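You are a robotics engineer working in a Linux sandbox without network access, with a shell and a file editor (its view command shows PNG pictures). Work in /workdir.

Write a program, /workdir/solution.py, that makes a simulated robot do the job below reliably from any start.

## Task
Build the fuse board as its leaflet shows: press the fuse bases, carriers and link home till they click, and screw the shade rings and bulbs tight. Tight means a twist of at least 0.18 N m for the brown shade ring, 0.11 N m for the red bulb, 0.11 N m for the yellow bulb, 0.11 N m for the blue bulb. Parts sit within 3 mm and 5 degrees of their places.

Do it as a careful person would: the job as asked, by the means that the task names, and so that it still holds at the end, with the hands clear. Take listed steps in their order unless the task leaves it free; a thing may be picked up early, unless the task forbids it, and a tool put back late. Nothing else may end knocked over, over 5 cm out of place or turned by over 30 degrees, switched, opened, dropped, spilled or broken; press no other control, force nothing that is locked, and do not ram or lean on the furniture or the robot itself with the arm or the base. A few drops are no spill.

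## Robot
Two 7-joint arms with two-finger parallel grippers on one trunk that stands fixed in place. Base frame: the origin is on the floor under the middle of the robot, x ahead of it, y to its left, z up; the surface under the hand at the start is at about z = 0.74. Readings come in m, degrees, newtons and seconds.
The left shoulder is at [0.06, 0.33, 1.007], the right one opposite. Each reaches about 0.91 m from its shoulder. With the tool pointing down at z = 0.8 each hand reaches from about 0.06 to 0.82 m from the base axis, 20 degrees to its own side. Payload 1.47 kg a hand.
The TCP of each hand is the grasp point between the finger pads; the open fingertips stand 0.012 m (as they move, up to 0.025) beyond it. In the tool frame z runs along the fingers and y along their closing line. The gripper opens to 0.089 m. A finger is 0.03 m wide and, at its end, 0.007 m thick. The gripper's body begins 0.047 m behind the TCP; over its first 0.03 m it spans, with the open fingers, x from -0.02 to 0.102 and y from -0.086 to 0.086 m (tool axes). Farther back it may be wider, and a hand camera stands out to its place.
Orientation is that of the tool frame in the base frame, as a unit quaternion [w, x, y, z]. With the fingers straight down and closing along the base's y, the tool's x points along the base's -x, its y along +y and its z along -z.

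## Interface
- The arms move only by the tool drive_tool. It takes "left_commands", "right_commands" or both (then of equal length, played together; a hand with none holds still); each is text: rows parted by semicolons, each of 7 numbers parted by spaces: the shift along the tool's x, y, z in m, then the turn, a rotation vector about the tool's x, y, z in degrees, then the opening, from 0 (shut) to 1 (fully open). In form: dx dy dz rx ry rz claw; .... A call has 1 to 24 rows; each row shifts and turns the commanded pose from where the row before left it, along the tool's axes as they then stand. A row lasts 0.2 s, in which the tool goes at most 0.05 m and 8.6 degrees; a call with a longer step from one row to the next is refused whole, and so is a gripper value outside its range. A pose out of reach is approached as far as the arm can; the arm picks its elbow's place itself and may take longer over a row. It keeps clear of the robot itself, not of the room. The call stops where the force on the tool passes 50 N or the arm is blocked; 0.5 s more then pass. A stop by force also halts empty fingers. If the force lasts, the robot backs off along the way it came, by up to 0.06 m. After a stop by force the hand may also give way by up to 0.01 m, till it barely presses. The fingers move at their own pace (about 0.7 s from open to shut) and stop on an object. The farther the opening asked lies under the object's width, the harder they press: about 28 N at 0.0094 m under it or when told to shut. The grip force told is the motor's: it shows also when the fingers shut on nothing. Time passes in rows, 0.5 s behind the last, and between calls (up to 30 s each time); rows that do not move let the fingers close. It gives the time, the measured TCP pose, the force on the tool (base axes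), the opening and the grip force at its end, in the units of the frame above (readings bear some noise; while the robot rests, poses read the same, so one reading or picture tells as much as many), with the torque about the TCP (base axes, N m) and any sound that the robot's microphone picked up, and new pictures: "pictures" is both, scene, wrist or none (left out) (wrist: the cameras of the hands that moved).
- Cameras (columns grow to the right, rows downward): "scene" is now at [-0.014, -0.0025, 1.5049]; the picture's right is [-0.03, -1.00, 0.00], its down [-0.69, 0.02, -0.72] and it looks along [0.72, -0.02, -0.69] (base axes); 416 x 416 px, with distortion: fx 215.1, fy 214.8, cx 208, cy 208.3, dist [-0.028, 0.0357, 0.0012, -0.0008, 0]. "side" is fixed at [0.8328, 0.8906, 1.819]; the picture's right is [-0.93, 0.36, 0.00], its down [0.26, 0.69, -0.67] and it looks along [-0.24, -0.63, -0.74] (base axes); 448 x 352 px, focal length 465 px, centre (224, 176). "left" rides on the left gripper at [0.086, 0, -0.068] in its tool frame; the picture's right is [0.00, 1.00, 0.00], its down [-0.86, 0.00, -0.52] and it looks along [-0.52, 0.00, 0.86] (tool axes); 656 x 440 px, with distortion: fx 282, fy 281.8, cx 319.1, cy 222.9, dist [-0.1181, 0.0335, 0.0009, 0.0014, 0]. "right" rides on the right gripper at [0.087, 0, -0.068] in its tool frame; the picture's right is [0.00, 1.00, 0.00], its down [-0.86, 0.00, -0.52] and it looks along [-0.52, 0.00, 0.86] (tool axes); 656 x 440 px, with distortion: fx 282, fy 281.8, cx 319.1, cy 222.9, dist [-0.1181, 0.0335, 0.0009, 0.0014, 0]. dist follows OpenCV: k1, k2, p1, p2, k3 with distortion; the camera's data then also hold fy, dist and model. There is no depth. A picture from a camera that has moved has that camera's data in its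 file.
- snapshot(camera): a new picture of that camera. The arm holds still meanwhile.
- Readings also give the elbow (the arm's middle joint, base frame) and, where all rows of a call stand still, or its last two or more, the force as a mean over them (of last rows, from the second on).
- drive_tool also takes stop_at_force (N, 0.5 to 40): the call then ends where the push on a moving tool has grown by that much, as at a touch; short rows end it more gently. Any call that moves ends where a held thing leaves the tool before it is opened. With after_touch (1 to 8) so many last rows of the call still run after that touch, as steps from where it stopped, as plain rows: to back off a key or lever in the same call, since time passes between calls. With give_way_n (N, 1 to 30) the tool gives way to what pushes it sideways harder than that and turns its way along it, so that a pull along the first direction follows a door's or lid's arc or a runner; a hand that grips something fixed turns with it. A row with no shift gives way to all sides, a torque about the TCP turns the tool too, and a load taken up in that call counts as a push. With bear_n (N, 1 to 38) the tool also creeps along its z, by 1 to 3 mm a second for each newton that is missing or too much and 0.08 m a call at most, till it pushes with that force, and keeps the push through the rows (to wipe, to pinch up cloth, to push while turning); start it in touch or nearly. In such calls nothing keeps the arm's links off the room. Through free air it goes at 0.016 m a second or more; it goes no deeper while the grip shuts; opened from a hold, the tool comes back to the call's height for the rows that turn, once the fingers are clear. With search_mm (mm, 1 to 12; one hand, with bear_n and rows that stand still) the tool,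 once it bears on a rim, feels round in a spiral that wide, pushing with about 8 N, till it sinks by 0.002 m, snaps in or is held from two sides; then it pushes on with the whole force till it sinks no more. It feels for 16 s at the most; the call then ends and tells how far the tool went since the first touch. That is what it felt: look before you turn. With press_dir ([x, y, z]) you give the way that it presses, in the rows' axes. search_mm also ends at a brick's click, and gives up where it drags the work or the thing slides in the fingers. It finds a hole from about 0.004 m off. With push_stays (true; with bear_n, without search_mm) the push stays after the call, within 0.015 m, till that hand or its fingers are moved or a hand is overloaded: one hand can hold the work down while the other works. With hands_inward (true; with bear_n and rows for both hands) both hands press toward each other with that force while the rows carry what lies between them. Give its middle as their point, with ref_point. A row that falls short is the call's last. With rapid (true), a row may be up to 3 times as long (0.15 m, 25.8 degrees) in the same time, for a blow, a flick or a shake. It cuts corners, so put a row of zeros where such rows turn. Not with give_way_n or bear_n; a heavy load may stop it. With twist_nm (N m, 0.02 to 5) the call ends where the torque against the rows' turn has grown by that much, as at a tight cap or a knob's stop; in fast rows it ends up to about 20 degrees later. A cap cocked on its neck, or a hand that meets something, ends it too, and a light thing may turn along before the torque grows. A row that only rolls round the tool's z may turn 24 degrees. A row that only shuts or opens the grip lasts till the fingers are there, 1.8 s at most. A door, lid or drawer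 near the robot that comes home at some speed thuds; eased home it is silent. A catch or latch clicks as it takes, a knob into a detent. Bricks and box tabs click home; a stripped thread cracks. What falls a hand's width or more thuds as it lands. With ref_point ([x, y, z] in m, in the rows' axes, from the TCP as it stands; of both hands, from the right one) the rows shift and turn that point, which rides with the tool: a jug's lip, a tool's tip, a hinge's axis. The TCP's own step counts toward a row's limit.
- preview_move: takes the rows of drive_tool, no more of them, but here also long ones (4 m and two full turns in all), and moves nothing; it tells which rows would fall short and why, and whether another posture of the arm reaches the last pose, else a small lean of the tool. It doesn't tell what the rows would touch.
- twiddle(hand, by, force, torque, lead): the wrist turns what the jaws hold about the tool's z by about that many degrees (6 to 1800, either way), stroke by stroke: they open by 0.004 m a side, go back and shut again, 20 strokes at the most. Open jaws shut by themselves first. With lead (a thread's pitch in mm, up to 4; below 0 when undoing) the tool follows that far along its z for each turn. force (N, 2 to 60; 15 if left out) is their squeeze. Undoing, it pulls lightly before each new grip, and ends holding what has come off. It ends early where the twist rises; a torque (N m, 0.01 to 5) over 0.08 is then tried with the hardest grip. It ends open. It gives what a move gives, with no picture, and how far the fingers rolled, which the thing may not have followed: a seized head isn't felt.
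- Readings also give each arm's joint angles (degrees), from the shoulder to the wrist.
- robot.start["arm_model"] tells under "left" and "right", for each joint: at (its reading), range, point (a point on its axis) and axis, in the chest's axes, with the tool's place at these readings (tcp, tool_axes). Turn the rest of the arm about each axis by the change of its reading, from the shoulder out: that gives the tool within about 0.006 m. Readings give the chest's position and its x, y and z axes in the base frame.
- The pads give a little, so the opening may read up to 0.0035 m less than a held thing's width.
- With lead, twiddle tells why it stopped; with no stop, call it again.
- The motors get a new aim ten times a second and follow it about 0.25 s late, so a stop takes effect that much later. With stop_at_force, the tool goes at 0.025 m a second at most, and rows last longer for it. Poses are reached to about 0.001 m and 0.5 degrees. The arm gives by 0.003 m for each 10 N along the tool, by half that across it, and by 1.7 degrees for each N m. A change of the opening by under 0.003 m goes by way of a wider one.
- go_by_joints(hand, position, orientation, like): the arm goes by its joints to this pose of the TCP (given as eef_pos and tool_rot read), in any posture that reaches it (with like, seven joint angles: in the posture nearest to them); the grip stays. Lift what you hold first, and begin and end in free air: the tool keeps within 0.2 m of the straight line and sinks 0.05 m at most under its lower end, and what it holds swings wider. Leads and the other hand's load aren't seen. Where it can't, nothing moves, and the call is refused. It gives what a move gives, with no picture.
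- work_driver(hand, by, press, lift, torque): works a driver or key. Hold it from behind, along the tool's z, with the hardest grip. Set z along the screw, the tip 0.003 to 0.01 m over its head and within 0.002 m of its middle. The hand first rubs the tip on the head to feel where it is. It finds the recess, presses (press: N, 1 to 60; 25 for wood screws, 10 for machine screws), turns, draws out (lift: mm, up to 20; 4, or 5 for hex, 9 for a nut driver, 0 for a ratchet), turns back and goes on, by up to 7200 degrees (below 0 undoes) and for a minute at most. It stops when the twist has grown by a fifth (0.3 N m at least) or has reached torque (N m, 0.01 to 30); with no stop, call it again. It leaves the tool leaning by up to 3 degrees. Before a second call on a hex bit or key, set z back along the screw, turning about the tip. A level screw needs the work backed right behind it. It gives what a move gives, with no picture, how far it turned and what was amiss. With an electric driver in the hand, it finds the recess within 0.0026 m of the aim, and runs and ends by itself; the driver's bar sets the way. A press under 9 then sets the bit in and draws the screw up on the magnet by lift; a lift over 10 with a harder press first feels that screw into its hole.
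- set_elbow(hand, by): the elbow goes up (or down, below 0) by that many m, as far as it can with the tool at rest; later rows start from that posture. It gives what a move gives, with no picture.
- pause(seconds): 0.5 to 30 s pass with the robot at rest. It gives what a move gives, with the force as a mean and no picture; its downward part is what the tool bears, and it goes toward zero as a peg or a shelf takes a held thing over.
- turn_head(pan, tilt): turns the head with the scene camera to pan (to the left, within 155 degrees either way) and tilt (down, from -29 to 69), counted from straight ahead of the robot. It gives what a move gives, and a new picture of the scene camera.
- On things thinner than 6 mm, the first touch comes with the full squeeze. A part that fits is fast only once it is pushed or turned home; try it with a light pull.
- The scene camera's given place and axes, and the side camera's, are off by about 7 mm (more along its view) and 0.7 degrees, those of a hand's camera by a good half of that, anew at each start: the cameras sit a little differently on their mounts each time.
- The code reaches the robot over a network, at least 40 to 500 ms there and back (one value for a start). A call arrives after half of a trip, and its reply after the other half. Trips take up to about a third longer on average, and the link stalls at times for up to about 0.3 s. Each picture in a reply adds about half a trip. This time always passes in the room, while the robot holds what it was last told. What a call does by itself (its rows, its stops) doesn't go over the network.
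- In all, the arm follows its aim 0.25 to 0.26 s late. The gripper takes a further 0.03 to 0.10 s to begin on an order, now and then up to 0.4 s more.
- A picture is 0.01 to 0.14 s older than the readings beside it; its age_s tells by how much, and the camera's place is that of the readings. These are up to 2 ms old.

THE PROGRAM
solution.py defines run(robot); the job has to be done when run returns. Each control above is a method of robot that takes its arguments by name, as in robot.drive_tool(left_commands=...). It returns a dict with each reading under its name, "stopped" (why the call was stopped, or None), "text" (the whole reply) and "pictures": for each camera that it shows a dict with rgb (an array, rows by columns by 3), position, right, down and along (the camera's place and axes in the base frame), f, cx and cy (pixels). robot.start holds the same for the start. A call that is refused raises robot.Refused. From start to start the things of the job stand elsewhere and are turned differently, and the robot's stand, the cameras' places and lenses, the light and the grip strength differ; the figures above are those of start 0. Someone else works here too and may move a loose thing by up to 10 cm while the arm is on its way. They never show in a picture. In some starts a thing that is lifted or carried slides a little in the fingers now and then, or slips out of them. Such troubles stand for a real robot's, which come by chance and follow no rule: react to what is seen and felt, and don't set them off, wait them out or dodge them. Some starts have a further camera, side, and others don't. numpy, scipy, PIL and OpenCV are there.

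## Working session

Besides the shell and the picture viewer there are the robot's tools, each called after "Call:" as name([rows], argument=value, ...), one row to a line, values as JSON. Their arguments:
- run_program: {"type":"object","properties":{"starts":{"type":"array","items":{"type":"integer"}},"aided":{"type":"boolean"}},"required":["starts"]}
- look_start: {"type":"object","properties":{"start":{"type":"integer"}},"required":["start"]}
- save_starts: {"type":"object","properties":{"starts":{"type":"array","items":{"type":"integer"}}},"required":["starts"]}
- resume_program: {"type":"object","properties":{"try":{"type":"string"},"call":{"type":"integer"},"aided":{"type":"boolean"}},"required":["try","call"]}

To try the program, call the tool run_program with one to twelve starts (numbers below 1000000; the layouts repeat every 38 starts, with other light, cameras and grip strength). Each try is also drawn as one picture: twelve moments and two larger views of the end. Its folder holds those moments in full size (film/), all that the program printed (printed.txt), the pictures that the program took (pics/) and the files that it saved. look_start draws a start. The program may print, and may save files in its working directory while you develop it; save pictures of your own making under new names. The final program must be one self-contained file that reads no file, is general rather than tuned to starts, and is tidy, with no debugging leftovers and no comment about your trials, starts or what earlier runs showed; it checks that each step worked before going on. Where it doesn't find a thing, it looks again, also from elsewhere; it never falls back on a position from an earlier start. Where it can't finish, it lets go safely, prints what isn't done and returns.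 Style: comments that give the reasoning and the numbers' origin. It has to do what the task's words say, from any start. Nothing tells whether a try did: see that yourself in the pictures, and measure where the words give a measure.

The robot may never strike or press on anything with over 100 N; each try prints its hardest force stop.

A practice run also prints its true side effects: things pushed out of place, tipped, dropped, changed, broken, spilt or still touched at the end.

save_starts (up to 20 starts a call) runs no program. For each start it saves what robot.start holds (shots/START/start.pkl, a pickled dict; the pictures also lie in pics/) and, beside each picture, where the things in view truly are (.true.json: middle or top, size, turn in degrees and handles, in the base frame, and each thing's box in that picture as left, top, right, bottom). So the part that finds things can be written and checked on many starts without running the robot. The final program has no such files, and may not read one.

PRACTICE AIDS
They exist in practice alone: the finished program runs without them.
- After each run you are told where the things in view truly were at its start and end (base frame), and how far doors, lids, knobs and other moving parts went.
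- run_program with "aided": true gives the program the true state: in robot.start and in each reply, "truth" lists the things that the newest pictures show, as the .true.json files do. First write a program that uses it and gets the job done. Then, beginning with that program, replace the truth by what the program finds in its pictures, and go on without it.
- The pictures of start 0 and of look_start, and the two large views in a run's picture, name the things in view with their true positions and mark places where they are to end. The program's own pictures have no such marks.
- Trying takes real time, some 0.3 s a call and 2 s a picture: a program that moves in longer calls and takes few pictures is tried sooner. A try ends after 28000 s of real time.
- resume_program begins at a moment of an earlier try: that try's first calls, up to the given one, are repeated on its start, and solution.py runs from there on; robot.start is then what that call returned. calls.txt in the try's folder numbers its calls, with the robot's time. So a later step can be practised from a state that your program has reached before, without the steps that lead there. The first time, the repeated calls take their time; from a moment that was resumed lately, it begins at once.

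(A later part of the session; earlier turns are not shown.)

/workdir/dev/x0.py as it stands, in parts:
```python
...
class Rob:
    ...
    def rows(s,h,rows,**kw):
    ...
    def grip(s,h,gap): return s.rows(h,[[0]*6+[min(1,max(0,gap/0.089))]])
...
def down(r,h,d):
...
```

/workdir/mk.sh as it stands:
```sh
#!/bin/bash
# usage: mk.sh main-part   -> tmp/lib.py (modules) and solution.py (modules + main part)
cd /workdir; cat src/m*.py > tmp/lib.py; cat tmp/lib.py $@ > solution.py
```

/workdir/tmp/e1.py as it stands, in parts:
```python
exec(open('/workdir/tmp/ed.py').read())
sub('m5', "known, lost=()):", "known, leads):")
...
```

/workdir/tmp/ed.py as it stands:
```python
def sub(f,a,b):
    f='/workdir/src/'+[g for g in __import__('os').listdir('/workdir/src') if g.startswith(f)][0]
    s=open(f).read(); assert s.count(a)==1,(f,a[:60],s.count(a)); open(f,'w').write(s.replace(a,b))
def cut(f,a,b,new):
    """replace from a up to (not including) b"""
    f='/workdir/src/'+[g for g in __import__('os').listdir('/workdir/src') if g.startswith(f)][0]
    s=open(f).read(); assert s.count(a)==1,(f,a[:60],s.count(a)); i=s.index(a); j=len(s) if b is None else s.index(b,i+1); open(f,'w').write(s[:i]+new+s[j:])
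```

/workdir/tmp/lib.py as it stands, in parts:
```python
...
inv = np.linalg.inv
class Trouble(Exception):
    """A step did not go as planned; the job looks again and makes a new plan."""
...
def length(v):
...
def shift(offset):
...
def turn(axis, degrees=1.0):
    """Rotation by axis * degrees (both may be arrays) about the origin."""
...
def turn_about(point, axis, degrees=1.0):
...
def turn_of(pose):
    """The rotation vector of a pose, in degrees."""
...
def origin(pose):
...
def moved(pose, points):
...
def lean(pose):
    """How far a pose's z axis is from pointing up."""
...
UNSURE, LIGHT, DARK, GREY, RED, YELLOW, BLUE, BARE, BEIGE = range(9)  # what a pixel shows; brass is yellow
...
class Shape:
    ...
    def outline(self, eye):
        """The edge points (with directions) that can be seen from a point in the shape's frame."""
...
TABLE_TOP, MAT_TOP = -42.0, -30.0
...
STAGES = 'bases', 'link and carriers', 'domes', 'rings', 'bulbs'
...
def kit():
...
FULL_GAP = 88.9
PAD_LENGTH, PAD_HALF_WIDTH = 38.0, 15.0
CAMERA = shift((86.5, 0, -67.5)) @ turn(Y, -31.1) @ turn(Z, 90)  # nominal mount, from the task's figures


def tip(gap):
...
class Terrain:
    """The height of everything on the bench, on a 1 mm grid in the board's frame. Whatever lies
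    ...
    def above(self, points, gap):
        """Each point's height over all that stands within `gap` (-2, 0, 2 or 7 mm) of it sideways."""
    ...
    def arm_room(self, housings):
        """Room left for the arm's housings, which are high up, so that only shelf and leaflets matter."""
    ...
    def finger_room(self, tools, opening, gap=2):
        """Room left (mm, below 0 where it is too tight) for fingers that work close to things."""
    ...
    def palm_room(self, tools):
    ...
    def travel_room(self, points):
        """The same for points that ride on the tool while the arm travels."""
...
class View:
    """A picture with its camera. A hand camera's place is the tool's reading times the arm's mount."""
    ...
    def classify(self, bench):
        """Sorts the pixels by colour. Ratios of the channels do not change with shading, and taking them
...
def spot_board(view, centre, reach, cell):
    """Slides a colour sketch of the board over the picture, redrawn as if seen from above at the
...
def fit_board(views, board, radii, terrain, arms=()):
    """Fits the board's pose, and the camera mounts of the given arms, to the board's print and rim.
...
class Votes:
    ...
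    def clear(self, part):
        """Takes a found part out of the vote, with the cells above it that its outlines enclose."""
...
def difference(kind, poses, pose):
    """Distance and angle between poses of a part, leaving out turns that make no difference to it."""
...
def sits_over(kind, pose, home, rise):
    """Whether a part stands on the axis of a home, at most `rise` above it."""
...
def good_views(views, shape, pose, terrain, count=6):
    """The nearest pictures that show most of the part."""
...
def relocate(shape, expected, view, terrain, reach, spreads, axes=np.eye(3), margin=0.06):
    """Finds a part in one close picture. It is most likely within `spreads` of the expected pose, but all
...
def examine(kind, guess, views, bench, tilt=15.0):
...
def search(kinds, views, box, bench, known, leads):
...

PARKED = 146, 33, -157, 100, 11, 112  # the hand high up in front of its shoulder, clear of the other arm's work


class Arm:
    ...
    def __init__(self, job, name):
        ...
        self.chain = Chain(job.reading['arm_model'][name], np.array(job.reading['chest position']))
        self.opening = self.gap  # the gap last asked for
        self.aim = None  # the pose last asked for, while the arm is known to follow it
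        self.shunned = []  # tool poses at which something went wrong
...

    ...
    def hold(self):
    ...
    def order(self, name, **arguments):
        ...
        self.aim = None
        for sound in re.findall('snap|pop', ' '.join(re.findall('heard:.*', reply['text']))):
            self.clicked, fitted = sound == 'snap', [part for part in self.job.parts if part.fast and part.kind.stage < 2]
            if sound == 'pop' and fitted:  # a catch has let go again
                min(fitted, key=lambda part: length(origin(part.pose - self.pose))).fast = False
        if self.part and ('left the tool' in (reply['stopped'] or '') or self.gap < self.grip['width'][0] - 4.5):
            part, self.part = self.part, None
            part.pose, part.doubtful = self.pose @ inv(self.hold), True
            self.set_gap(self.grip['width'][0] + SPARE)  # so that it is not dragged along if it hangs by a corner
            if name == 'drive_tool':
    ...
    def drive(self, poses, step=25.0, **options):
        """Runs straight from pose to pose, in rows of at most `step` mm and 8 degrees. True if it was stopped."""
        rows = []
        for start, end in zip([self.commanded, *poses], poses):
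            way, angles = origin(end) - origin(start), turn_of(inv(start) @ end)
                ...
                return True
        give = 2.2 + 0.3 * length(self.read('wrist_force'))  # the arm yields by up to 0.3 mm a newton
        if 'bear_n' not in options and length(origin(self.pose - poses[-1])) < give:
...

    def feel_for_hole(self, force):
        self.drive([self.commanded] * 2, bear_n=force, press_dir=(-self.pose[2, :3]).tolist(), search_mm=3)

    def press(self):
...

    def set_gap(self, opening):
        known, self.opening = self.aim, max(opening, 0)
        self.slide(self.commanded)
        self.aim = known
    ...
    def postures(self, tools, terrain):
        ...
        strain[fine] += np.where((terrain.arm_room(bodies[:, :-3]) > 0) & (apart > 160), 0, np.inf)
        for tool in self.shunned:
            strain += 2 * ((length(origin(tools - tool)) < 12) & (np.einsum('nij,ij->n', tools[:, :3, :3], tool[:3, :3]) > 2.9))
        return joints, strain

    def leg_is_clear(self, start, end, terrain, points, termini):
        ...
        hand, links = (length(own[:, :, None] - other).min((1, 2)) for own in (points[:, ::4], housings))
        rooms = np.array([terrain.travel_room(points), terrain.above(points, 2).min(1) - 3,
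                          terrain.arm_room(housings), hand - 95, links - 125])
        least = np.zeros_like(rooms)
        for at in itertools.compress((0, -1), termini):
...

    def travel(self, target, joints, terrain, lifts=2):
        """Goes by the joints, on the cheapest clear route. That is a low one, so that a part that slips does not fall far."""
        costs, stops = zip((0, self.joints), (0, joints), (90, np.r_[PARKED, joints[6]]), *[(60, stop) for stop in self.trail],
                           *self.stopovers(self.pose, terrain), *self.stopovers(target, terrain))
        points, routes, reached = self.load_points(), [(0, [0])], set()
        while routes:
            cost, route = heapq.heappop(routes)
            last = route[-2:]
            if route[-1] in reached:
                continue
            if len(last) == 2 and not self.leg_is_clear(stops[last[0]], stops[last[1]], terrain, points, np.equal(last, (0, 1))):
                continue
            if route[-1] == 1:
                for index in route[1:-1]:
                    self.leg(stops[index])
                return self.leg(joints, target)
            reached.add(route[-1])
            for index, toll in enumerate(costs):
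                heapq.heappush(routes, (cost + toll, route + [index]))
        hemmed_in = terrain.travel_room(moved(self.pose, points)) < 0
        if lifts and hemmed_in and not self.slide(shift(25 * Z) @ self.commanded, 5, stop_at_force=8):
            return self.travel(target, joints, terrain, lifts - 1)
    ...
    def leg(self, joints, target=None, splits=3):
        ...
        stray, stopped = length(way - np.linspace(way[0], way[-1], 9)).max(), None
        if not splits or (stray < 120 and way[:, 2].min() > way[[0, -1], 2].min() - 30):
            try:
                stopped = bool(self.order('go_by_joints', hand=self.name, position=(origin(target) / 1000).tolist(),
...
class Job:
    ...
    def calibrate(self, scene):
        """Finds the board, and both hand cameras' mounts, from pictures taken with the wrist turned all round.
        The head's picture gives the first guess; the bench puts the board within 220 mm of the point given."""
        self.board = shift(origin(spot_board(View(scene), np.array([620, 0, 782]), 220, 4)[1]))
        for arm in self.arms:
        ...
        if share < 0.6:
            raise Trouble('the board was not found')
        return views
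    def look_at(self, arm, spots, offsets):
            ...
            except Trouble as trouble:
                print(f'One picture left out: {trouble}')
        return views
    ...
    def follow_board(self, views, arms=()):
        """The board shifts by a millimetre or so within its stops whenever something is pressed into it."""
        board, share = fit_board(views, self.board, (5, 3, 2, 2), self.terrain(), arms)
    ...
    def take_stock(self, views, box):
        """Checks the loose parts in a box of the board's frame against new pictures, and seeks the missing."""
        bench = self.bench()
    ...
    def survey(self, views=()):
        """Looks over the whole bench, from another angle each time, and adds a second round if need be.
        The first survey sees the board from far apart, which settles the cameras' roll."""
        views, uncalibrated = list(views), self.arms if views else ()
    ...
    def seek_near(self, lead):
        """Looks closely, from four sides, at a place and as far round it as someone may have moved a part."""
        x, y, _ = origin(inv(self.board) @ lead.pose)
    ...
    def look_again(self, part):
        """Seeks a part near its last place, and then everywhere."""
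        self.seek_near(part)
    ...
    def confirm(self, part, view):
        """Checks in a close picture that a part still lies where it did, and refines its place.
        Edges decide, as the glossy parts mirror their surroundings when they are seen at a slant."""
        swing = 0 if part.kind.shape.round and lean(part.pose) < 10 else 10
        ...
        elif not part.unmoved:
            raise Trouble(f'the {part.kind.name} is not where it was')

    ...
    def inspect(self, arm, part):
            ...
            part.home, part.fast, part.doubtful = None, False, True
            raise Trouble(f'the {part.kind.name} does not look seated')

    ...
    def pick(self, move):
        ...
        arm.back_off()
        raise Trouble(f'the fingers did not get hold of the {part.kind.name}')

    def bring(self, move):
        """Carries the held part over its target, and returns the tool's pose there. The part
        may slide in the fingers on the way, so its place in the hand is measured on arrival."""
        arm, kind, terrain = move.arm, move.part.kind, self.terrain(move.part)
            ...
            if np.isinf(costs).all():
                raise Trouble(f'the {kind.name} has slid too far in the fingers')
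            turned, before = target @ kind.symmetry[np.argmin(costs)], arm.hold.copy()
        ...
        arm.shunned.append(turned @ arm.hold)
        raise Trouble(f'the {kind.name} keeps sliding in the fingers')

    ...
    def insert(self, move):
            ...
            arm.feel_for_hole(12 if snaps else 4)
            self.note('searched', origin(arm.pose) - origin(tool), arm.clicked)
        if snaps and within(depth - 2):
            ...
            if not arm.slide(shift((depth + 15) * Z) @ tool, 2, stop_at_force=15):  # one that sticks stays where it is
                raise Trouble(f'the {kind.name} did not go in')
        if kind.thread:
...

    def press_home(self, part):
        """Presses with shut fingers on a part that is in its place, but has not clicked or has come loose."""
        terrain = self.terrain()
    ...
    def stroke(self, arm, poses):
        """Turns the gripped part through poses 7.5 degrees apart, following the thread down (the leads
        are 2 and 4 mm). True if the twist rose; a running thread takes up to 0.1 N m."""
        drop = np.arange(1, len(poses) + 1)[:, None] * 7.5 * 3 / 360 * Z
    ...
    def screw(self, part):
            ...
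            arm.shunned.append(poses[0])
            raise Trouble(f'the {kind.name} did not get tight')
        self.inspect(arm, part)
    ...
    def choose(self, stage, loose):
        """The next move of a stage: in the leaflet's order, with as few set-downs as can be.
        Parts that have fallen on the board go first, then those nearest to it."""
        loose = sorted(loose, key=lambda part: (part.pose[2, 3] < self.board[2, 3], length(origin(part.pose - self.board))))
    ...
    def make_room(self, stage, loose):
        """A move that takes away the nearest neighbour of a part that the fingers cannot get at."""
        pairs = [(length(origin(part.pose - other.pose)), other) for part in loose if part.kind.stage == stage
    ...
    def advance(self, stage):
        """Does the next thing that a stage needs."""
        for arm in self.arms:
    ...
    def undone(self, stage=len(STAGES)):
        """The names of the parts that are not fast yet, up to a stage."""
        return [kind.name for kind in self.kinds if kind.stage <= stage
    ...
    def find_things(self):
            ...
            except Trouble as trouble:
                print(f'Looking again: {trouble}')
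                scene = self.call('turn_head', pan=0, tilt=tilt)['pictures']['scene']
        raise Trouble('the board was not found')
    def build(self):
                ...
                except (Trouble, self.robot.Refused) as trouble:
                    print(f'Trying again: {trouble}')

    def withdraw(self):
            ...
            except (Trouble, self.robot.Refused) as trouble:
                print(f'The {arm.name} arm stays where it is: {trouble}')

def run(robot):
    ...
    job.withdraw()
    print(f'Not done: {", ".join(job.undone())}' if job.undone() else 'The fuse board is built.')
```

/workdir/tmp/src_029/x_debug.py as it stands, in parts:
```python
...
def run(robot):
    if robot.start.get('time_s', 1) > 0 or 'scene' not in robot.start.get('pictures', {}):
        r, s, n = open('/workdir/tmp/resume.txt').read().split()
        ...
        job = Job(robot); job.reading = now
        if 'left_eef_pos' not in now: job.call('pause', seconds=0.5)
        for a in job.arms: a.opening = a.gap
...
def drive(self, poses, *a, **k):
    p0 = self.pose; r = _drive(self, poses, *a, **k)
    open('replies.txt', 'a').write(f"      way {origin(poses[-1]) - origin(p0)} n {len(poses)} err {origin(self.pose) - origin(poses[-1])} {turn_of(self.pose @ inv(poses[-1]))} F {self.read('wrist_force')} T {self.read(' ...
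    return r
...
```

```bash
cd /workdir && python3 - <<'EOF'
exec(open('/workdir/tmp/ed.py').read())
sub('m6','''PARKED = 146, 33, -157, 100, 11, 112  # the hand high up in front of its shoulder, clear of the other arm's work
''','''PARKED = 146, 33, -157, 100, 11, 112  # joint angles: the hand high before its shoulder, clear of the other's work
''')
sub('m6','''        self.opening = self.gap  # the gap last asked for
''','''        self.table_colour = TABLE_COLOUR
        self.opening = self.gap  # the gap last asked for
''')
cut('m6',"        for sound in re.findall('snap|pop'","            part, self.part = self.part, None","""        for sound in re.findall('snap|pop', ' '.join(re.findall('heard:.*', reply['text']))):
            self.clicked = sound == 'snap'
            caught = [part for part in self.job.parts if part.fast and part.kind.stage <= CARRIER]
            if sound == 'pop' and caught:  # a catch has let go again, so the nearest has to be pressed once more
                min(caught, key=lambda part: length(origin(part.pose - self.pose))).fast = False
        slipped = 'left the tool' in (reply['stopped'] or '')
        if self.part and (slipped or self.gap < self.grip['width'][0] - PADS_GIVE - 1):
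""")
cut('m6',"        rows = []\n        for start, end in zip([self.commanded","        give = 2.2","""        rows, claw = [], min(self.opening / FULL_GAP, 1)
        for start, end in zip([self.commanded, *poses], poses):
            way, angles = origin(end) - origin(start), turn_of(inv(start) @ end)
            shares = np.linspace(0, 1, int(max(length(way) / step, length(angles) / 8)) + 2)[:, None]
            path = shift(shares * way) @ start @ turn(shares * angles)
            for row in inv(path[:-1]) @ path[1:]:
                rows.append(' '.join(f'{value:.6f}' for value in (*origin(row) / 1000, *turn_of(row), claw)))
        for first in range(0, len(rows), 24):  # a call takes 24 rows at most
            commands = {f'{self.name}_commands': ';'.join(rows[first:first + 24])}
            if self.order('drive_tool', **commands, **options)['stopped']:
                return True
""")
sub('m6','''    def feel_for_hole(self, force):
''','''    def feel_for_hole(self, force):
        """Bears straight down and feels round in a spiral, a little wider than the pictures can be off."""
''')
sub('m6','''    def set_gap(self, opening):
''','''    def set_gap(self, opening):
        """Moves the fingers alone. The arm's aim stays what it was, whatever load they take up."""
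''')
sub('m6','''        for tool in self.shunned:
            strain += 2 * ((length(origin(tools - tool)) < 12) & (np.einsum('nij,ij->n', tools[:, :3, :3], tool[:3, :3]) > 2.9))
''','''        for tool in self.shunned:  # within 12 mm and 18 degrees, where the trace of the turn is 2.9
            alike = np.einsum('nij,ij->n', tools[:, :3, :3], tool[:3, :3]) > 2.9
            strain += 2 * (alike & (length(origin(tools - tool)) < 12))
''')
sub('m6','''        rooms = np.array([terrain.travel_room(points), terrain.above(points, 2).min(1) - 3,
                          terrain.arm_room(housings), hand - 95, links - 125])
''','''        rooms = np.array([terrain.travel_room(points), terrain.above(points, 2).min(1) - 3, terrain.arm_room(housings),
                          hand - 95, links - 125])  # the other arm's balls, and a margin or this arm's own
''')
cut('m6','    def travel(self','        hemmed_in =','''    def travel(self, target, joints, terrain, lifts=2):
        """Goes by the joints, on the cheapest clear route through stopovers (Dijkstra's method).
        That is a low route, so that a part that slips does not fall far."""
        costs, stops = zip((0, self.joints), (0, joints), (90, np.r_[PARKED, joints[6]]),
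                           *[(60, stop) for stop in self.trail],
                           *self.stopovers(self.pose, terrain), *self.stopovers(target, terrain))
        points, routes, reached = self.load_points(), [(toll, [0, i]) for i, toll in enumerate(costs)], {0}
        heapq.heapify(routes)
        while routes:
            cost, route = heapq.heappop(routes)
            start, end = route[-2:]
            if end in reached or not self.leg_is_clear(stops[start], stops[end], terrain, points, (start == 0, end == 1)):
                continue
            if end == 1:
                for index in route[1:-1]:
                    self.leg(stops[index])
                return self.leg(joints, target)
            reached.add(end)
            for index, toll in enumerate(costs):
                heapq.heappush(routes, (cost + toll, route + [index]))
''')
sub('m6','''            if end in reached or not self.leg_is_clear(stops[start], stops[end], terrain, points, (start == 0, end == 1)):
''','''            termini = start == 0, end == 1
            if end in reached or not self.leg_is_clear(stops[start], stops[end], terrain, points, termini):
''')
sub('m6','''        if not splits or (stray < 120 and way[:, 2].min() > way[[0, -1], 2].min() - 30):
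''','''        dip = way[[0, -1], 2].min() - way[:, 2].min()
        if not splits or (stray < 120 and dip < 30):  # well within the robot's limits of 200 and 50
''')
sub('m2','''PAD_LENGTH, PAD_HALF_WIDTH = 38.0, 15.0
''','''PAD_LENGTH, PAD_HALF_WIDTH = 38.0, 15.0
PADS_GIVE = 3.5  # the gap may read this much under a held part's width
SQUEEZE = 10.0  # asking for a gap this far under the part's width gives the full grip
''')
EOF
cat > src/m8_job.py <<'EOF'


# ---------------------------------------------------------------- the job

WHOLE_BENCH = -350, 250, -530, 425, -45, 55  # the box, in the board's frame, that the arms can clear
# Spots in the board's frame for each hand's camera, so close that every place shows in several pictures.
SURVEY = {'left': [(-170, 20), (-170, 180), (-170, 340), (-30, 380), (-30, 220), (110, 360), (110, 210), (110, 50)],
          'right': [(-210, -80), (-210, -250), (-190, -410), (-60, -250), (-50, -420), (100, -420), (100, -270),
                    (110, -110)]}
WIDE_FIT = 12, 9, 6, 4, 3, 2  # pixels, narrowing from what a rough guess of the board is off
PATIENCE = 40  # steps allowed for a stage, which takes 3 to 10 if nothing goes wrong
OVER_TWIST = 0.25  # N m beyond the twist asked: a running thread takes up to 0.2, and readings are off by 0.05


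class Job:
    def __init__(self, robot):
        self.robot, self.reading = robot, robot.start
        self.arms = [Arm(self, 'left'), Arm(self, 'right')]
        self.kinds, self.parts, self.leads, self.board = kit(), [], [], None
        self.patience, self.daring = PATIENCE, 0.0
        self.angles = itertools.cycle([(0, 0, 280), (-100, 0, 220), (-30, 90, 220), (-30, -90, 220)])

    def call(self, name, **arguments):
        reply = getattr(self.robot, name)(**arguments)
        if 'left_eef_pos' in reply:
            self.reading = reply
        return reply

    def other(self, arm):
        return self.arms[1 - self.arms.index(arm)]

    def on_board(self, *point):
        return moved(self.board, np.array([point], float))[0]

    def terrain(self, *without):
        return Terrain(self.board, [part for part in self.parts if part not in without], self.daring)

    def bench(self):
        """The terrain without the loose parts."""
        return Terrain(self.board, [part for part in self.parts if part.home is not None])

    def missing(self):
        return [kind for kind in self.kinds for _ in kind.homes[sum(part.kind is kind for part in self.parts):]]

    def free_homes(self, kind):
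        return [home for home in kind.homes if not any(part.home is home for part in self.parts)]

    def undone(self, stage=BULB):
        """The names of the parts that are not fast yet, up to a stage."""
        return [kind.name for kind in self.kinds if kind.stage <= stage
                for _ in kind.homes[sum(part.kind is kind and part.fast for part in self.parts):]]

    # ------------------------------------------------------------ looking

    def calibrate(self, scene):
        """Finds the board, and both hand cameras' mounts, from pictures taken with the wrist turned all round.
        The head's picture gives the first guess; it is searched over all that both arms can reach at the
        board's height, 42 mm over the table."""
        self.board = shift(origin(spot_board(View(scene), np.array([620, 0, 740 - TABLE_TOP]), 220, 4)[1]))
        for arm in self.arms:
            arm.mount = CAMERA
            arm.tuck()
        views = []
        for arm, side in zip(self.arms, (1, -1)):
            self.other(arm).park(self.terrain())
            for (x, y), wrist in (((-70, 0), 120), ((0, 90), 40), ((40, 10), -40), ((-60, -60), -120)):
                spot = self.on_board(-15, 20 * side, 0)
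                views.append(arm.look(spot, np.array([x, y * side, 225]), self.terrain(), wrist))
                if len(views) == 1:
                    self.board = spot_board(views[0], origin(self.board), 60, 2)[1]
            self.board, share = fit_board(views, self.board, WIDE_FIT, self.terrain(), self.arms[:len(views) // 4])
        if share < 0.6:
            raise Trouble('the board was not found')
        return views

    def look_at(self, arm, spots, offsets):
        terrain, views = self.terrain(), []
        self.other(arm).park(terrain)
        for spot, offset in itertools.product(spots, offsets):
            try:
                views.append(arm.look(spot, np.array(offset), terrain))
            except Trouble as trouble:
                print(f'One picture left out: {trouble}')
        return views

    def follow_board(self, views, arms=()):
        """The board shifts by a millimetre or so within its stops whenever something is pressed into it."""
        board, share = fit_board(views, self.board, (5, 3, 2, 2), self.terrain(), arms)
        if views and share < 0.4:  # it has been pushed farther; a true fit scores 0.5 and more, a false one 0.1
            nearest = min(views, key=lambda view: length(origin(view.camera - self.board)))
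            board, share = fit_board(views, spot_board(nearest, origin(self.board), 80, 2)[1], WIDE_FIT, self.terrain())
        self.note('board', share, origin(inv(self.board) @ board), turn_of(inv(self.board) @ board)[2])
        if share >= 0.4:
            self.board = board
        for part in self.parts:
            if part.home is not None:
                part.pose = self.board @ part.home

    def lose(self, part):
        self.parts.remove(part)
        self.leads.append(part)

    def take_stock(self, views, box):
        """Checks the loose parts in a box of the board's frame against new pictures, and seeks the missing."""
        bench = self.bench()
        for view in views:
            view.classify(bench)
        for part in list(self.parts):
            place = origin(inv(self.board) @ part.pose)
            loose_here = part.home is None and np.all((place > box[0::2]) & (place < box[1::2]))
            if loose_here and len(good_views(views, part.kind.shape, part.pose, bench)) > 1:
                if examine(part.kind, part.pose, views, bench).quality < 0.75 * part.quality:
                    self.note('gone', part.kind.name)
                    self.lose(part)
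        for part in search(self.missing(), views, box, bench, self.parts, self.leads):
            self.note('found', part.kind.name, part.quality, origin(part.pose), lean(part.pose))
            self.parts.append(part)
            rise = 5 if part.kind.stage <= CARRIER else part.kind.thread + 1.5  # pressing or screwing does the rest
            for home in self.free_homes(part.kind):
                if sits_over(part.kind, inv(self.board) @ part.pose, home, rise):
                    part.home, part.pose, part.fast = home, self.board @ home, part.kind.stage == DOME

    def survey(self, views=()):
        """Looks over the whole bench, from another angle each time, and adds a second round if need be.
        The first survey sees the board from far apart, which settles the cameras' roll."""
        views, uncalibrated = list(views), self.arms if views else ()
        for _ in range(2):
            self.patience -= 3
            offset = next(self.angles)
            for arm in self.arms[::-1]:
                views += self.look_at(arm, [self.on_board(x, y, MAT_TOP) for x, y in SURVEY[arm.name]], [offset])
            self.follow_board(views, uncalibrated)
            self.take_stock(views, np.array(WHOLE_BENCH))
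            for lead in {lead.kind: lead for lead in self.leads}.values():
                if lead.kind in self.missing():
                    self.seek_near(lead)
            if not self.missing():
                return

    def seek_near(self, lead):
        """Looks closely, from four sides, at a place and as far round it as someone may have moved a part."""
        x, y, _ = origin(inv(self.board) @ lead.pose)
        spot = self.on_board(x, y, MAT_TOP)
        arm = min(self.arms, key=lambda arm: length(arm.chain.shoulder - spot))
        views = self.look_at(arm, [spot], [(-90, 0, 260), (0, 90, 260), (40, 0, 270), (0, -90, 260)])
        if lead in self.parts:
            self.lose(lead)
        self.take_stock(views, np.array([x - 160, x + 160, y - 160, y + 160, -45, 100]))  # 100 mm and a part's size

    def look_again(self, part):
        """Seeks a part near its last place, and then everywhere."""
        self.seek_near(part)
        if part.kind in self.missing():
            self.survey()
        for found in self.parts:
            found.unmoved |= found.kind is part.kind and max(difference(part.kind, found.pose, part.pose)) < 3

    def confirm(self, part, view):
        """Checks in a close picture that a part still lies where it did, and refines its place.
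        Edges decide, as the glossy parts mirror their surroundings when they are seen at a slant."""
        swing = 0 if part.kind.shape.round and lean(part.pose) < 10 else 10
        reach, spreads = (9, 9, 0, 0, 0, swing), (2, 2, 0.2, 0.4, 0.4, 2)
        pose, score = relocate(part.kind.shape, part.pose, view, self.terrain(part), reach, spreads)
        self.note('confirm', score, difference(part.kind, pose, part.pose))
        if score > 0.4:  # a part scores 0.5 and more, its empty place under 0.3
            part.pose = pose
        elif not part.unmoved:
            raise Trouble(f'the {part.kind.name} is not where it was')

    def measure_grip(self, arm, terrain):
        """Finds how the part sits in the hand. It can only have slid along the pads or turned on them,
        except that a bulb's ball may sit any way. The fingers hide much of it, the black link most of all,
        so a slide needs strong evidence until the part has missed its place."""
        kind, view, expected, axes = arm.part.kind, arm.picture(), arm.pose @ inv(arm.hold), arm.pose[:3, :3]
        spreads = (0.6, 0.4, 0.6, 1.5, 1.5, 1.5) if kind.stage == BULB else (0.6, 0.1, 0.6, 0.1, 1.2, 0.1)
        margin = 0.03 if arm.missed else 0.22 if (kind.stage, kind.shape.colour) == (CARRIER, DARK) else 0.12
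        pose, score = relocate(kind.shape, expected, view, terrain, (12, 0, 12, 0, 21, 0), spreads, axes, margin)
        self.note('grip', score, (origin(pose) - origin(expected)) @ axes, turn_of(pose @ inv(expected)) @ axes)
        if score > 0.3:
            arm.grip['tool'] = inv(pose) @ arm.pose

    def inspect(self, arm, part):
        """Follows the board, and checks in the same picture that a part without a click sits at the right
        height, within the task's 3 mm."""
        view = arm.look(origin(part.pose) * (1, 0.7, 1), np.array([-130, 0, 190]), self.terrain())
        self.follow_board([view])
        if part.kind.stage >= DOME:
            reach, spreads = (0, 0, 24, 0, 0, 0), (0.1, 0.1, 2, 0.5, 0.5, 0.5)
            pose, score = relocate(part.kind.shape, part.pose, view, self.terrain(part), reach, spreads)
            self.note('seat', score, origin(pose) - origin(part.pose), lean(pose))
            if score < 0.3 or length(origin(pose - part.pose)) > 2.8:
                part.home, part.fast, part.doubtful = None, False, True
                raise Trouble(f'the {part.kind.name} does not look seated')

    # ------------------------------------------------------------ handling

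    def pick(self, move):
        """Comes in with the fingers as far open as there is room for, and checks the part's place before
        and the fingers' gap after the grip."""
        arm, part, width, terrain = move.arm, move.part, move.grip['width'][0], self.terrain()
        self.note('move', part.kind.name, arm.name, width, 180 - lean(part.pose @ move.approach), 180 - lean(move.grip['tool'][0]), move.home is None, move.cost, self.daring)
        openings = np.minimum(width + np.array([SPARE, 10, 13, 16]), FULL_GAP)
        roomy = terrain.finger_room(part.pose @ move.approach, np.minimum(openings + 3, FULL_GAP)) > 0
        opening = openings[roomy].max(initial=openings[0])
        self.other(arm).park(terrain)
        arm.set_gap(opening)
        arm.go(part.pose @ move.approach @ shift(-BACK * Z), terrain)
        part.doubtful = True
        self.confirm(part, arm.picture())
        tool = part.pose @ move.approach
        arm.slide(tool @ shift((10 - BACK) * Z))
        if not arm.slide(tool, 4, stop_at_force=6):
            arm.set_gap(width - SQUEEZE)
            self.note('gap', arm.gap - width)
            if -PADS_GIVE < arm.gap - width < 2.5:
                arm.part, arm.grip, arm.missed, part.doubtful = part, move.grip, False, False
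                if not arm.slide(shift(LIFT * Z) @ tool, 5, stop_at_force=10):
                    return
                arm.part, part.doubtful = None, True
        arm.shunned.append(tool)
        arm.set_gap(opening)
        arm.back_off()
        raise Trouble(f'the fingers did not get hold of the {part.kind.name}')

    def bring(self, move):
        """Carries the held part over its target, and returns the tool's pose there. The part
        may slide in the fingers on the way, so its place in the hand is measured on arrival."""
        arm, kind, terrain = move.arm, move.part.kind, self.terrain(move.part)
        for _ in range(3):
            if move.home is None:
                target, rise = move.target, LIFT
                costs = grip_costs([arm], kind, arm.grip, target, rise, terrain)[0, 0]
            else:
                target, rise = shift(kind.thread * Z) @ move.target, kind.entry - kind.thread + HOVER
                costs = home_costs([arm], kind, arm.grip, move.target, terrain)[0, 0]
            if np.isinf(costs).all():
                raise Trouble(f'the {kind.name} has slid too far in the fingers')
            turned, before = target @ kind.symmetry[np.argmin(costs)], arm.hold.copy()
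            arm.go(shift(rise * Z) @ turned @ before, terrain)
            self.measure_grip(arm, terrain)
            distance, angle = difference(kind, inv(arm.hold), inv(before))
            if distance < 2.5 and angle < 4:  # so little is made up for on the way down
                return turned @ arm.hold
        arm.shunned.append(turned @ arm.hold)
        raise Trouble(f'the {kind.name} keeps sliding in the fingers')

    def set_down(self, move):
        """Lowers the part till it touches. Unless it then rests as planned, it has to be looked at again."""
        arm, part, tool = move.arm, move.part, self.bring(move)
        if not arm.slide(shift(5 * Z) @ tool, 4, stop_at_force=4):
            arm.lower(25, 0.6, 2.5)
        self.note('down', origin(arm.pose) - origin(tool))
        steady = abs(lean(part.kind.stances) - lean(move.target)).min() < 3
        part.pose, part.doubtful = move.target, not steady or length(origin(arm.pose - tool)) > 4
        arm.let_go()

    def insert(self, move):
        """Lowers the part into its place, feeling for the hole where it meets a rim. Then it is pressed
        till it clicks, or its thread is started."""
        arm, part, kind, tool = move.arm, move.part, move.part.kind, self.bring(move)
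        depth, snaps, arm.clicked = kind.entry - kind.thread, kind.stage <= CARRIER, False

        def within(height):
            return -4 < (arm.pose - tool)[2, 3] < height

        if not arm.slide(shift((depth + 2.5) * Z) @ tool, 3, stop_at_force=4):
            arm.lower(depth + 15, 0.8, 3 if snaps else 2)
        self.note('lowered', origin(arm.pose) - origin(tool), arm.read('wrist_force'))
        if not (arm.clicked or within(depth - 2 if snaps else 3)):
            arm.feel_for_hole(12 if snaps else 4)
            self.note('searched', origin(arm.pose) - origin(tool), arm.clicked)
        if snaps and within(depth - 2):
            arm.press()
        # From 16 mm a dome is round its tube, and sinks home when it is let go.
        seated = arm.clicked if snaps else within(4 if kind.thread else 16)
        if not seated:
            arm.shunned.append(tool)
            arm.missed = True
            if not arm.slide(shift((depth + HOVER) * Z) @ tool, 2, stop_at_force=15):  # if it sticks, it stays there
                raise Trouble(f'the {kind.name} did not go in')
        if kind.thread:
            self.start_thread(arm, origin(move.target))
        part.home, part.pose, part.fast = move.home, move.target, seated if snaps else not kind.thread
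        arm.let_go()
        if part.fast:
            self.inspect(arm, part)
            print(f'{kind.name}: {"clicked" if snaps else "seated"}')

    def press_home(self, part):
        """Presses with shut fingers on a part that is in its place, but has not clicked or has come loose."""
        terrain = self.terrain()
        top = origin(part.pose) - terrain.above(origin(part.pose)[None], 2)[0] * Z
        arm, tool = plan_press(self.arms, part, top + 8 * Z, terrain)
        self.other(arm).park(terrain)
        arm.set_gap(0)
        arm.go(tool, terrain)
        arm.clicked = False
        arm.lower(20, 0.8, 3)
        arm.press()
        part.fast = arm.clicked or abs(arm.pose[2, 3] - tool[2, 3] + 8) < 2  # no click, if it was home already
        self.note('press_home', part.kind.name, arm.clicked, origin(arm.pose - tool))
        if not part.fast:
            part.home, part.doubtful = None, True
        arm.back_off()
        if not part.fast:
            raise Trouble(f'the {part.kind.name} could not be pressed home')
        print(f'{part.kind.name}: pressed home')

    # ------------------------------------------------------------ screwing

    def stroke(self, arm, poses):
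        """Turns the gripped part through poses 7.5 degrees apart, following the thread down (the leads
        are 2 and 4 mm). True if the twist rose by more than a running thread makes it."""
        drop = np.arange(1, len(poses) + 1)[:, None] * 7.5 * 3 / 360 * Z
        return arm.drive(list(shift(-drop) @ poses), twist_nm=0.15)

    def start_thread(self, arm, centre):
        """Turns the part with the grip that brought it, as far as there is room: 30 to 120 degrees."""
        terrain = self.terrain(arm.part)
        poses = turn_about(centre, Z, -7.5 * np.arange(1, 17)) @ arm.pose
        free = np.isfinite(arm.postures(poses, terrain)[1]) & (terrain.palm_room(poses) > 0)
        free &= terrain.finger_room(poses, arm.grip['width'][0] + SPARE) > 0
        self.stroke(arm, poses[:max(np.argmin(np.r_[free, False]), 4)])

    def tighten(self, arm, centre, goal):
        """Turns on in small steps while the part resists with less than the goal, and returns the last
        twist about the part's own axis. The arm gives 1.7 degrees a N m, so a step adds under 0.9 N m."""
        for _ in range(12):
            arm.slide(turn_about(centre, Z, -1.5) @ arm.commanded)
            lever = (origin(arm.pose) - centre) / 1000
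            twist = (arm.read('torque') + np.cross(lever, arm.read('wrist_force')))[2]
            self.note('twist', twist)
            if twist > goal:
                break
        return twist

    def screw(self, part):
        """Turns the part stroke by stroke until it is tight, and checks that it has gone all the way down."""
        kind, centre = part.kind, origin(part.pose)
        width, goal = kind.grips['width'][0], kind.twist + OVER_TWIST
        arm, poses = plan_strokes(self.arms, part, self.terrain(part))
        self.note('strokes', arm.name, len(poses), 180 - lean(poses[0]))
        terrain = self.terrain()
        self.other(arm).park(terrain)
        arm.set_gap(width + 12)
        arm.go(poses[0] @ shift(-BACK * Z), terrain)
        amiss, turned, twist = arm.slide(poses[0], 4, stop_at_force=8), 0.0, 0.0
        while not (amiss or part.fast):
            arm.set_gap(width - SQUEEZE)
            amiss = abs(arm.gap - width) > PADS_GIVE + 0.5 or turned > 1800  # a whole thread takes under 1200 degrees
            if not amiss and self.stroke(arm, poses[1:]):
                twist = self.tighten(arm, centre, goal)
                part.fast = twist > goal
            done = np.argmin(length(turn_of(inv(arm.pose) @ poses)))
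            turned += max(7.5 * done, 45)
            arm.set_gap(width + 12)
            if not (amiss or part.fast):
                arm.drive(poses[:max(done, 1)][::-1])
        self.note('turned', turned, arm.gap)
        arm.back_off()
        if amiss:
            part.home, part.doubtful = None, True
            arm.shunned.append(poses[0])
            raise Trouble(f'the {kind.name} did not get tight')
        self.inspect(arm, part)
        print(f'{kind.name}: tight at {twist:.2f} N m')

    # ------------------------------------------------------------ order of work

    def choose(self, stage, loose):
        """The next move of a stage: in the leaflet's order, with as few set-downs as can be.
        Parts that have fallen on the board go first, then those nearest to it."""
        def rank(part):
            return part.pose[2, 3] < self.board[2, 3], length(origin(part.pose - self.board))

        for kind in [kind for kind in self.kinds if kind.stage == stage]:
            parts = sorted([part for part in loose if part.kind is kind], key=rank)
            for home, limit, part in itertools.product(self.free_homes(kind), (SET_DOWN, np.inf), parts):
                move = plan_move(self.arms, part, self.board, home, self.terrain(part), limit)
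                if move:
                    return move

    def clear_away(self, part):
        """A move that takes a part to a free spot."""
        return plan_move(self.arms, part, self.board, None, self.terrain(part))

    def make_room(self, stage, loose):
        """A move that takes away the nearest neighbour of a part that the fingers cannot get at."""
        pairs = [(length(origin(part.pose - other.pose)), other) for part in loose if part.kind.stage == stage
                 for other in loose if other is not part]
        for distance, other in sorted(pairs, key=lambda pair: pair[0]):
            move = distance < 110 and self.clear_away(other)  # a farther one is beyond the hand's body
            if move:
                return move

    def deliver(self, move):
        return self.set_down(move) if move.home is None else self.insert(move)

    def advance(self, stage):
        """Does the next thing that a stage needs."""
        for arm in self.arms:
            if arm.part:
                arm.part.pose = arm.pose @ inv(arm.hold)
                move = self.choose(stage, [arm.part]) or self.clear_away(arm.part)
                self.note('replan', move and move.home is None, move and move.cost)
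                return self.deliver(move) if move else arm.put_away()
        for part in self.parts:
            if part.doubtful:
                return self.look_again(part)
        for part in self.parts:
            if part.home is not None and not part.fast:
                return self.screw(part) if part.kind.thread else self.press_home(part)
        loose = [part for part in self.parts if part.home is None]
        for daring in (0.0, 1.5, 3.0):  # the approach stops at a touch, so a tight spot may be tried
            self.daring = daring
            move = self.choose(stage, loose) or (daring and self.make_room(stage, loose))
            if move:
                self.pick(move)
                return self.deliver(move)
        for part in loose:  # none can be handled, so they may not lie as they were thought to
            if part.kind.stage == stage:
                self.lose(part)
        self.survey()

    def find_things(self):
        scene = self.robot.start['pictures']['scene']
        for tilt in (45, 55, 35):
            try:
                return self.survey(self.calibrate(scene))
            except Trouble as trouble:
                print(f'Looking again: {trouble}')
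                scene = self.call('turn_head', pan=0, tilt=tilt)['pictures']['scene']
        raise Trouble('the board was not found')

    def build(self):
        self.find_things()
        for stage, name in enumerate(STAGES):
            self.patience = PATIENCE
            while self.undone(stage):
                self.patience -= 1
                if self.patience < 0:
                    raise Trouble(f'no way was found to finish the {name}')
                try:
                    self.advance(stage)
                except (Trouble, self.robot.Refused) as trouble:
                    print(f'Trying again: {trouble}')

    def withdraw(self):
        """Sets down what is still held, and takes both hands clear."""
        for arm in sorted(self.arms, key=lambda arm: arm.part is None):
            try:
                if arm.part:
                    arm.put_away()
                arm.park(self.terrain())
            except (Trouble, self.robot.Refused) as trouble:
                print(f'The {arm.name} arm stays where it is: {trouble}')


def run(robot):
    job = Job(robot)
    try:
        job.build()
    except Exception as error:  # whatever the cause, the hands still have to let go safely
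        print(f'Giving up: {error}')
    job.withdraw()
    print(f'Not done: {", ".join(job.undone())}' if job.undone() else 'The fuse board is built.')
EOF
./mk.sh src/x_debug.py; for f in src/m*.py; do awk -v f=$f 'length>120 && !/\.note\(/ {print f":"NR": "length": "$0}' $f; done; python3 -m pyflakes tmp/lib.py 2>&1 | head; grep -n "stage [=<>]* *[0-9]\|stage in (" src/m*.py; cat tmp/allp.sh tmp/all7.sh
```

```text
python3.13: No module named pyflakes
src/m1_models.py:111:        usual = np.r_[0, lean(self.stances) * (self.stage in (CARRIER, BULB))]
src/m5_find.py:75:        blurred = ndimage.uniform_filter(np.maximum(volume, 0), 15 if kind.stage in (DOME, RING) else 5)  # hollow ones
cd /workdir; ./mk.sh src/x_debug.py; (python3 tmp/p1.py 0 1 2 3 4 5 6 7 8 > tmp/o1.txt 2>&1 &  python3 tmp/p1.py 9 10 11 12 16 18 27 33 35 > tmp/o2.txt 2>&1; wait); head -1 tmp/o1.txt; python3 tmp/pp.py
cd /workdir; (python3 tmp/a7.py 0 1 2 3 4 5 6 7 8 > tmp/o1.txt 2>&1 &  python3 tmp/a7.py 9 10 11 12 16 18 27 33 35 > tmp/o2.txt 2>&1; wait); cat tmp/o1.txt tmp/o2.txt | head -70
```

```bash
cd /workdir && python3 - <<'EOF'
exec(open('/workdir/tmp/ed.py').read())
sub('m5',"""        blurred = ndimage.uniform_filter(np.maximum(volume, 0), 15 if kind.stage in (DOME, RING) else 5)  # hollow ones
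""","""        hollow = kind.stage in (DOME, RING)  # their colour lies round their middle
        blurred = ndimage.uniform_filter(np.maximum(volume, 0), 15 if hollow else 5)
""")
EOF
./mk.sh src/x_debug.py; cat tmp/src_029/m*.py > tmp/lib_old.py; cat > tmp/t3.py <<'EOF'
import glob,sys
N=[]
for f in ('tmp/lib_old.py','tmp/lib.py'):
    g={}; exec(open(f).read(),g); exec(open('tmp/ld.py').read(),g); exec(open('tmp/fake.py').read(),g); g['K']=g['kit'](); N.append(g)
import numpy as np
for a,b in zip(N[0]['K'],N[1]['K']):
    ok=[np.allclose(a.shape.edges,b.shape.edges),np.array_equal(a.shape.cells,b.shape.cells),np.allclose(a.shape.core,b.shape.core),np.allclose(a.shape.shell,b.shape.shell),len(a.grips)==len(b.grips) and all(np.allclose(a.grips[k],b.grips[k]) for k in('tool','width','cost')),
        np.allclose(a.homes,b.homes),np.allclose(a.rests,b.rests),np.allclose(a.stances,b.stances),np.allclose(a.perches,b.perches),np.allclose(a.shape.outline(np.array([90,40,130.])),b.shape.outline(np.array([90,40,130.])))]
    print(a.name,all(ok) or ok)
run='029_start34'; R=[]
for g in N:
    ns=sorted(int(f.split('/v')[-1][:-3]) for f in glob.glob(f'runs/{run}/v*.pk'))[:24]
    V=[g['load_v'](run,n) for n in ns]; import pickle
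    first=sorted(int(f.split('state')[1][:-3]) for f in glob.glob(f'runs/{run}/state*.pk'))[0]
    D=pickle.load(open(f'runs/{run}/state{first}.pk','rb')); bench=g['Terrain'](D['board'])
    for v in V:
        v.arm.mount=D['mounts'][v.arm.name=='right']; v.arm.table_colour=np.array([.11,-.19,5]); v.classify(bench)
    P=g['search']([k for k in g['K'] for _ in k.homes],V,np.array(g['WHOLE_BENCH']),bench,[],[])
    R.append([(p.kind.name,round(p.quality,3),g['origin'](p.pose).round(2).tolist()) for p in P]); print(len(P),V[0].hidden.dtype,g['fit_board'](V,D['board'],(5,3,2),bench)[1])
print(R[0]==R[1])
EOF
time python3 tmp/t3.py; python3 tmp/t1.py | grep LEG
```

```text
large fuse base True
medium fuse base True
small fuse base True
neutral link True
large fuse carrier True
medium fuse carrier True
small fuse carrier True
lamp dome True
shade ring True
red bulb True
yellow bulb True
blue bulb True
16 uint8 0.9395184967704052
16 uint8 0.9395184967704052
True
LEG [ 146.   33. -157.  100.   11.  112.    0.] -> [ 53.2  50.  -37.   66.6  30.7  61.5 -10.2]
LEG [ 53.2  50.  -37.   66.6  30.7  61.5 -10.2] -> [ 81.7  55.6 -34.5  66.6  31.   61.6 -10.3]
real	1m24.596s
user	1m30.900s
sys	0m1.634s
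```

```bash
cd /workdir && ./mk.sh src/x_debug.py && python3 -c "import ast;ast.parse(open('solution.py').read())" && cat > final.sh <<'EOF'
#!/bin/bash
# builds the final solution.py: the modules without their note lines
cd /workdir; cat src/m*.py | grep -v -E '^\s*self\.(job\.)?note\(' > solution.py
python3 - <<'PY'
import ast,re
s=open('/workdir/solution.py').read(); t=ast.parse(s)
print('lines',s.count('\n'),'longest',max(map(len,s.split('\n'))),'note' in s)
names=[n.name for n in ast.walk(t) if isinstance(n,(ast.FunctionDef,ast.ClassDef))]+[x.id for n in t.body if isinstance(n,ast.Assign) for x in ast.walk(n.targets[0]) if isinstance(x,ast.Name)]
print('unused',[n for n in names if len(re.findall(r'\b'+n+r'\b',s))<2])
for f in ast.walk(t):
    if isinstance(f,ast.FunctionDef):
        st={x.id for x in ast.walk(f) if isinstance(x,ast.Name) and isinstance(x.ctx,ast.Store)}|{a.arg for a in f.args.args}; ld={x.id for x in ast.walk(f) if isinstance(x,ast.Name) and isinstance(x.ctx,ast.Load)}
        if st-ld-{'_','self'}: print(f.name,st-ld-{'_','self'})
PY
EOF
chmod +x final.sh; ./final.sh; ./mk.sh src/x_debug.py; grep -c note solution.py
```

```text
lines 1907 longest 120 False
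unused ['run']
25
```

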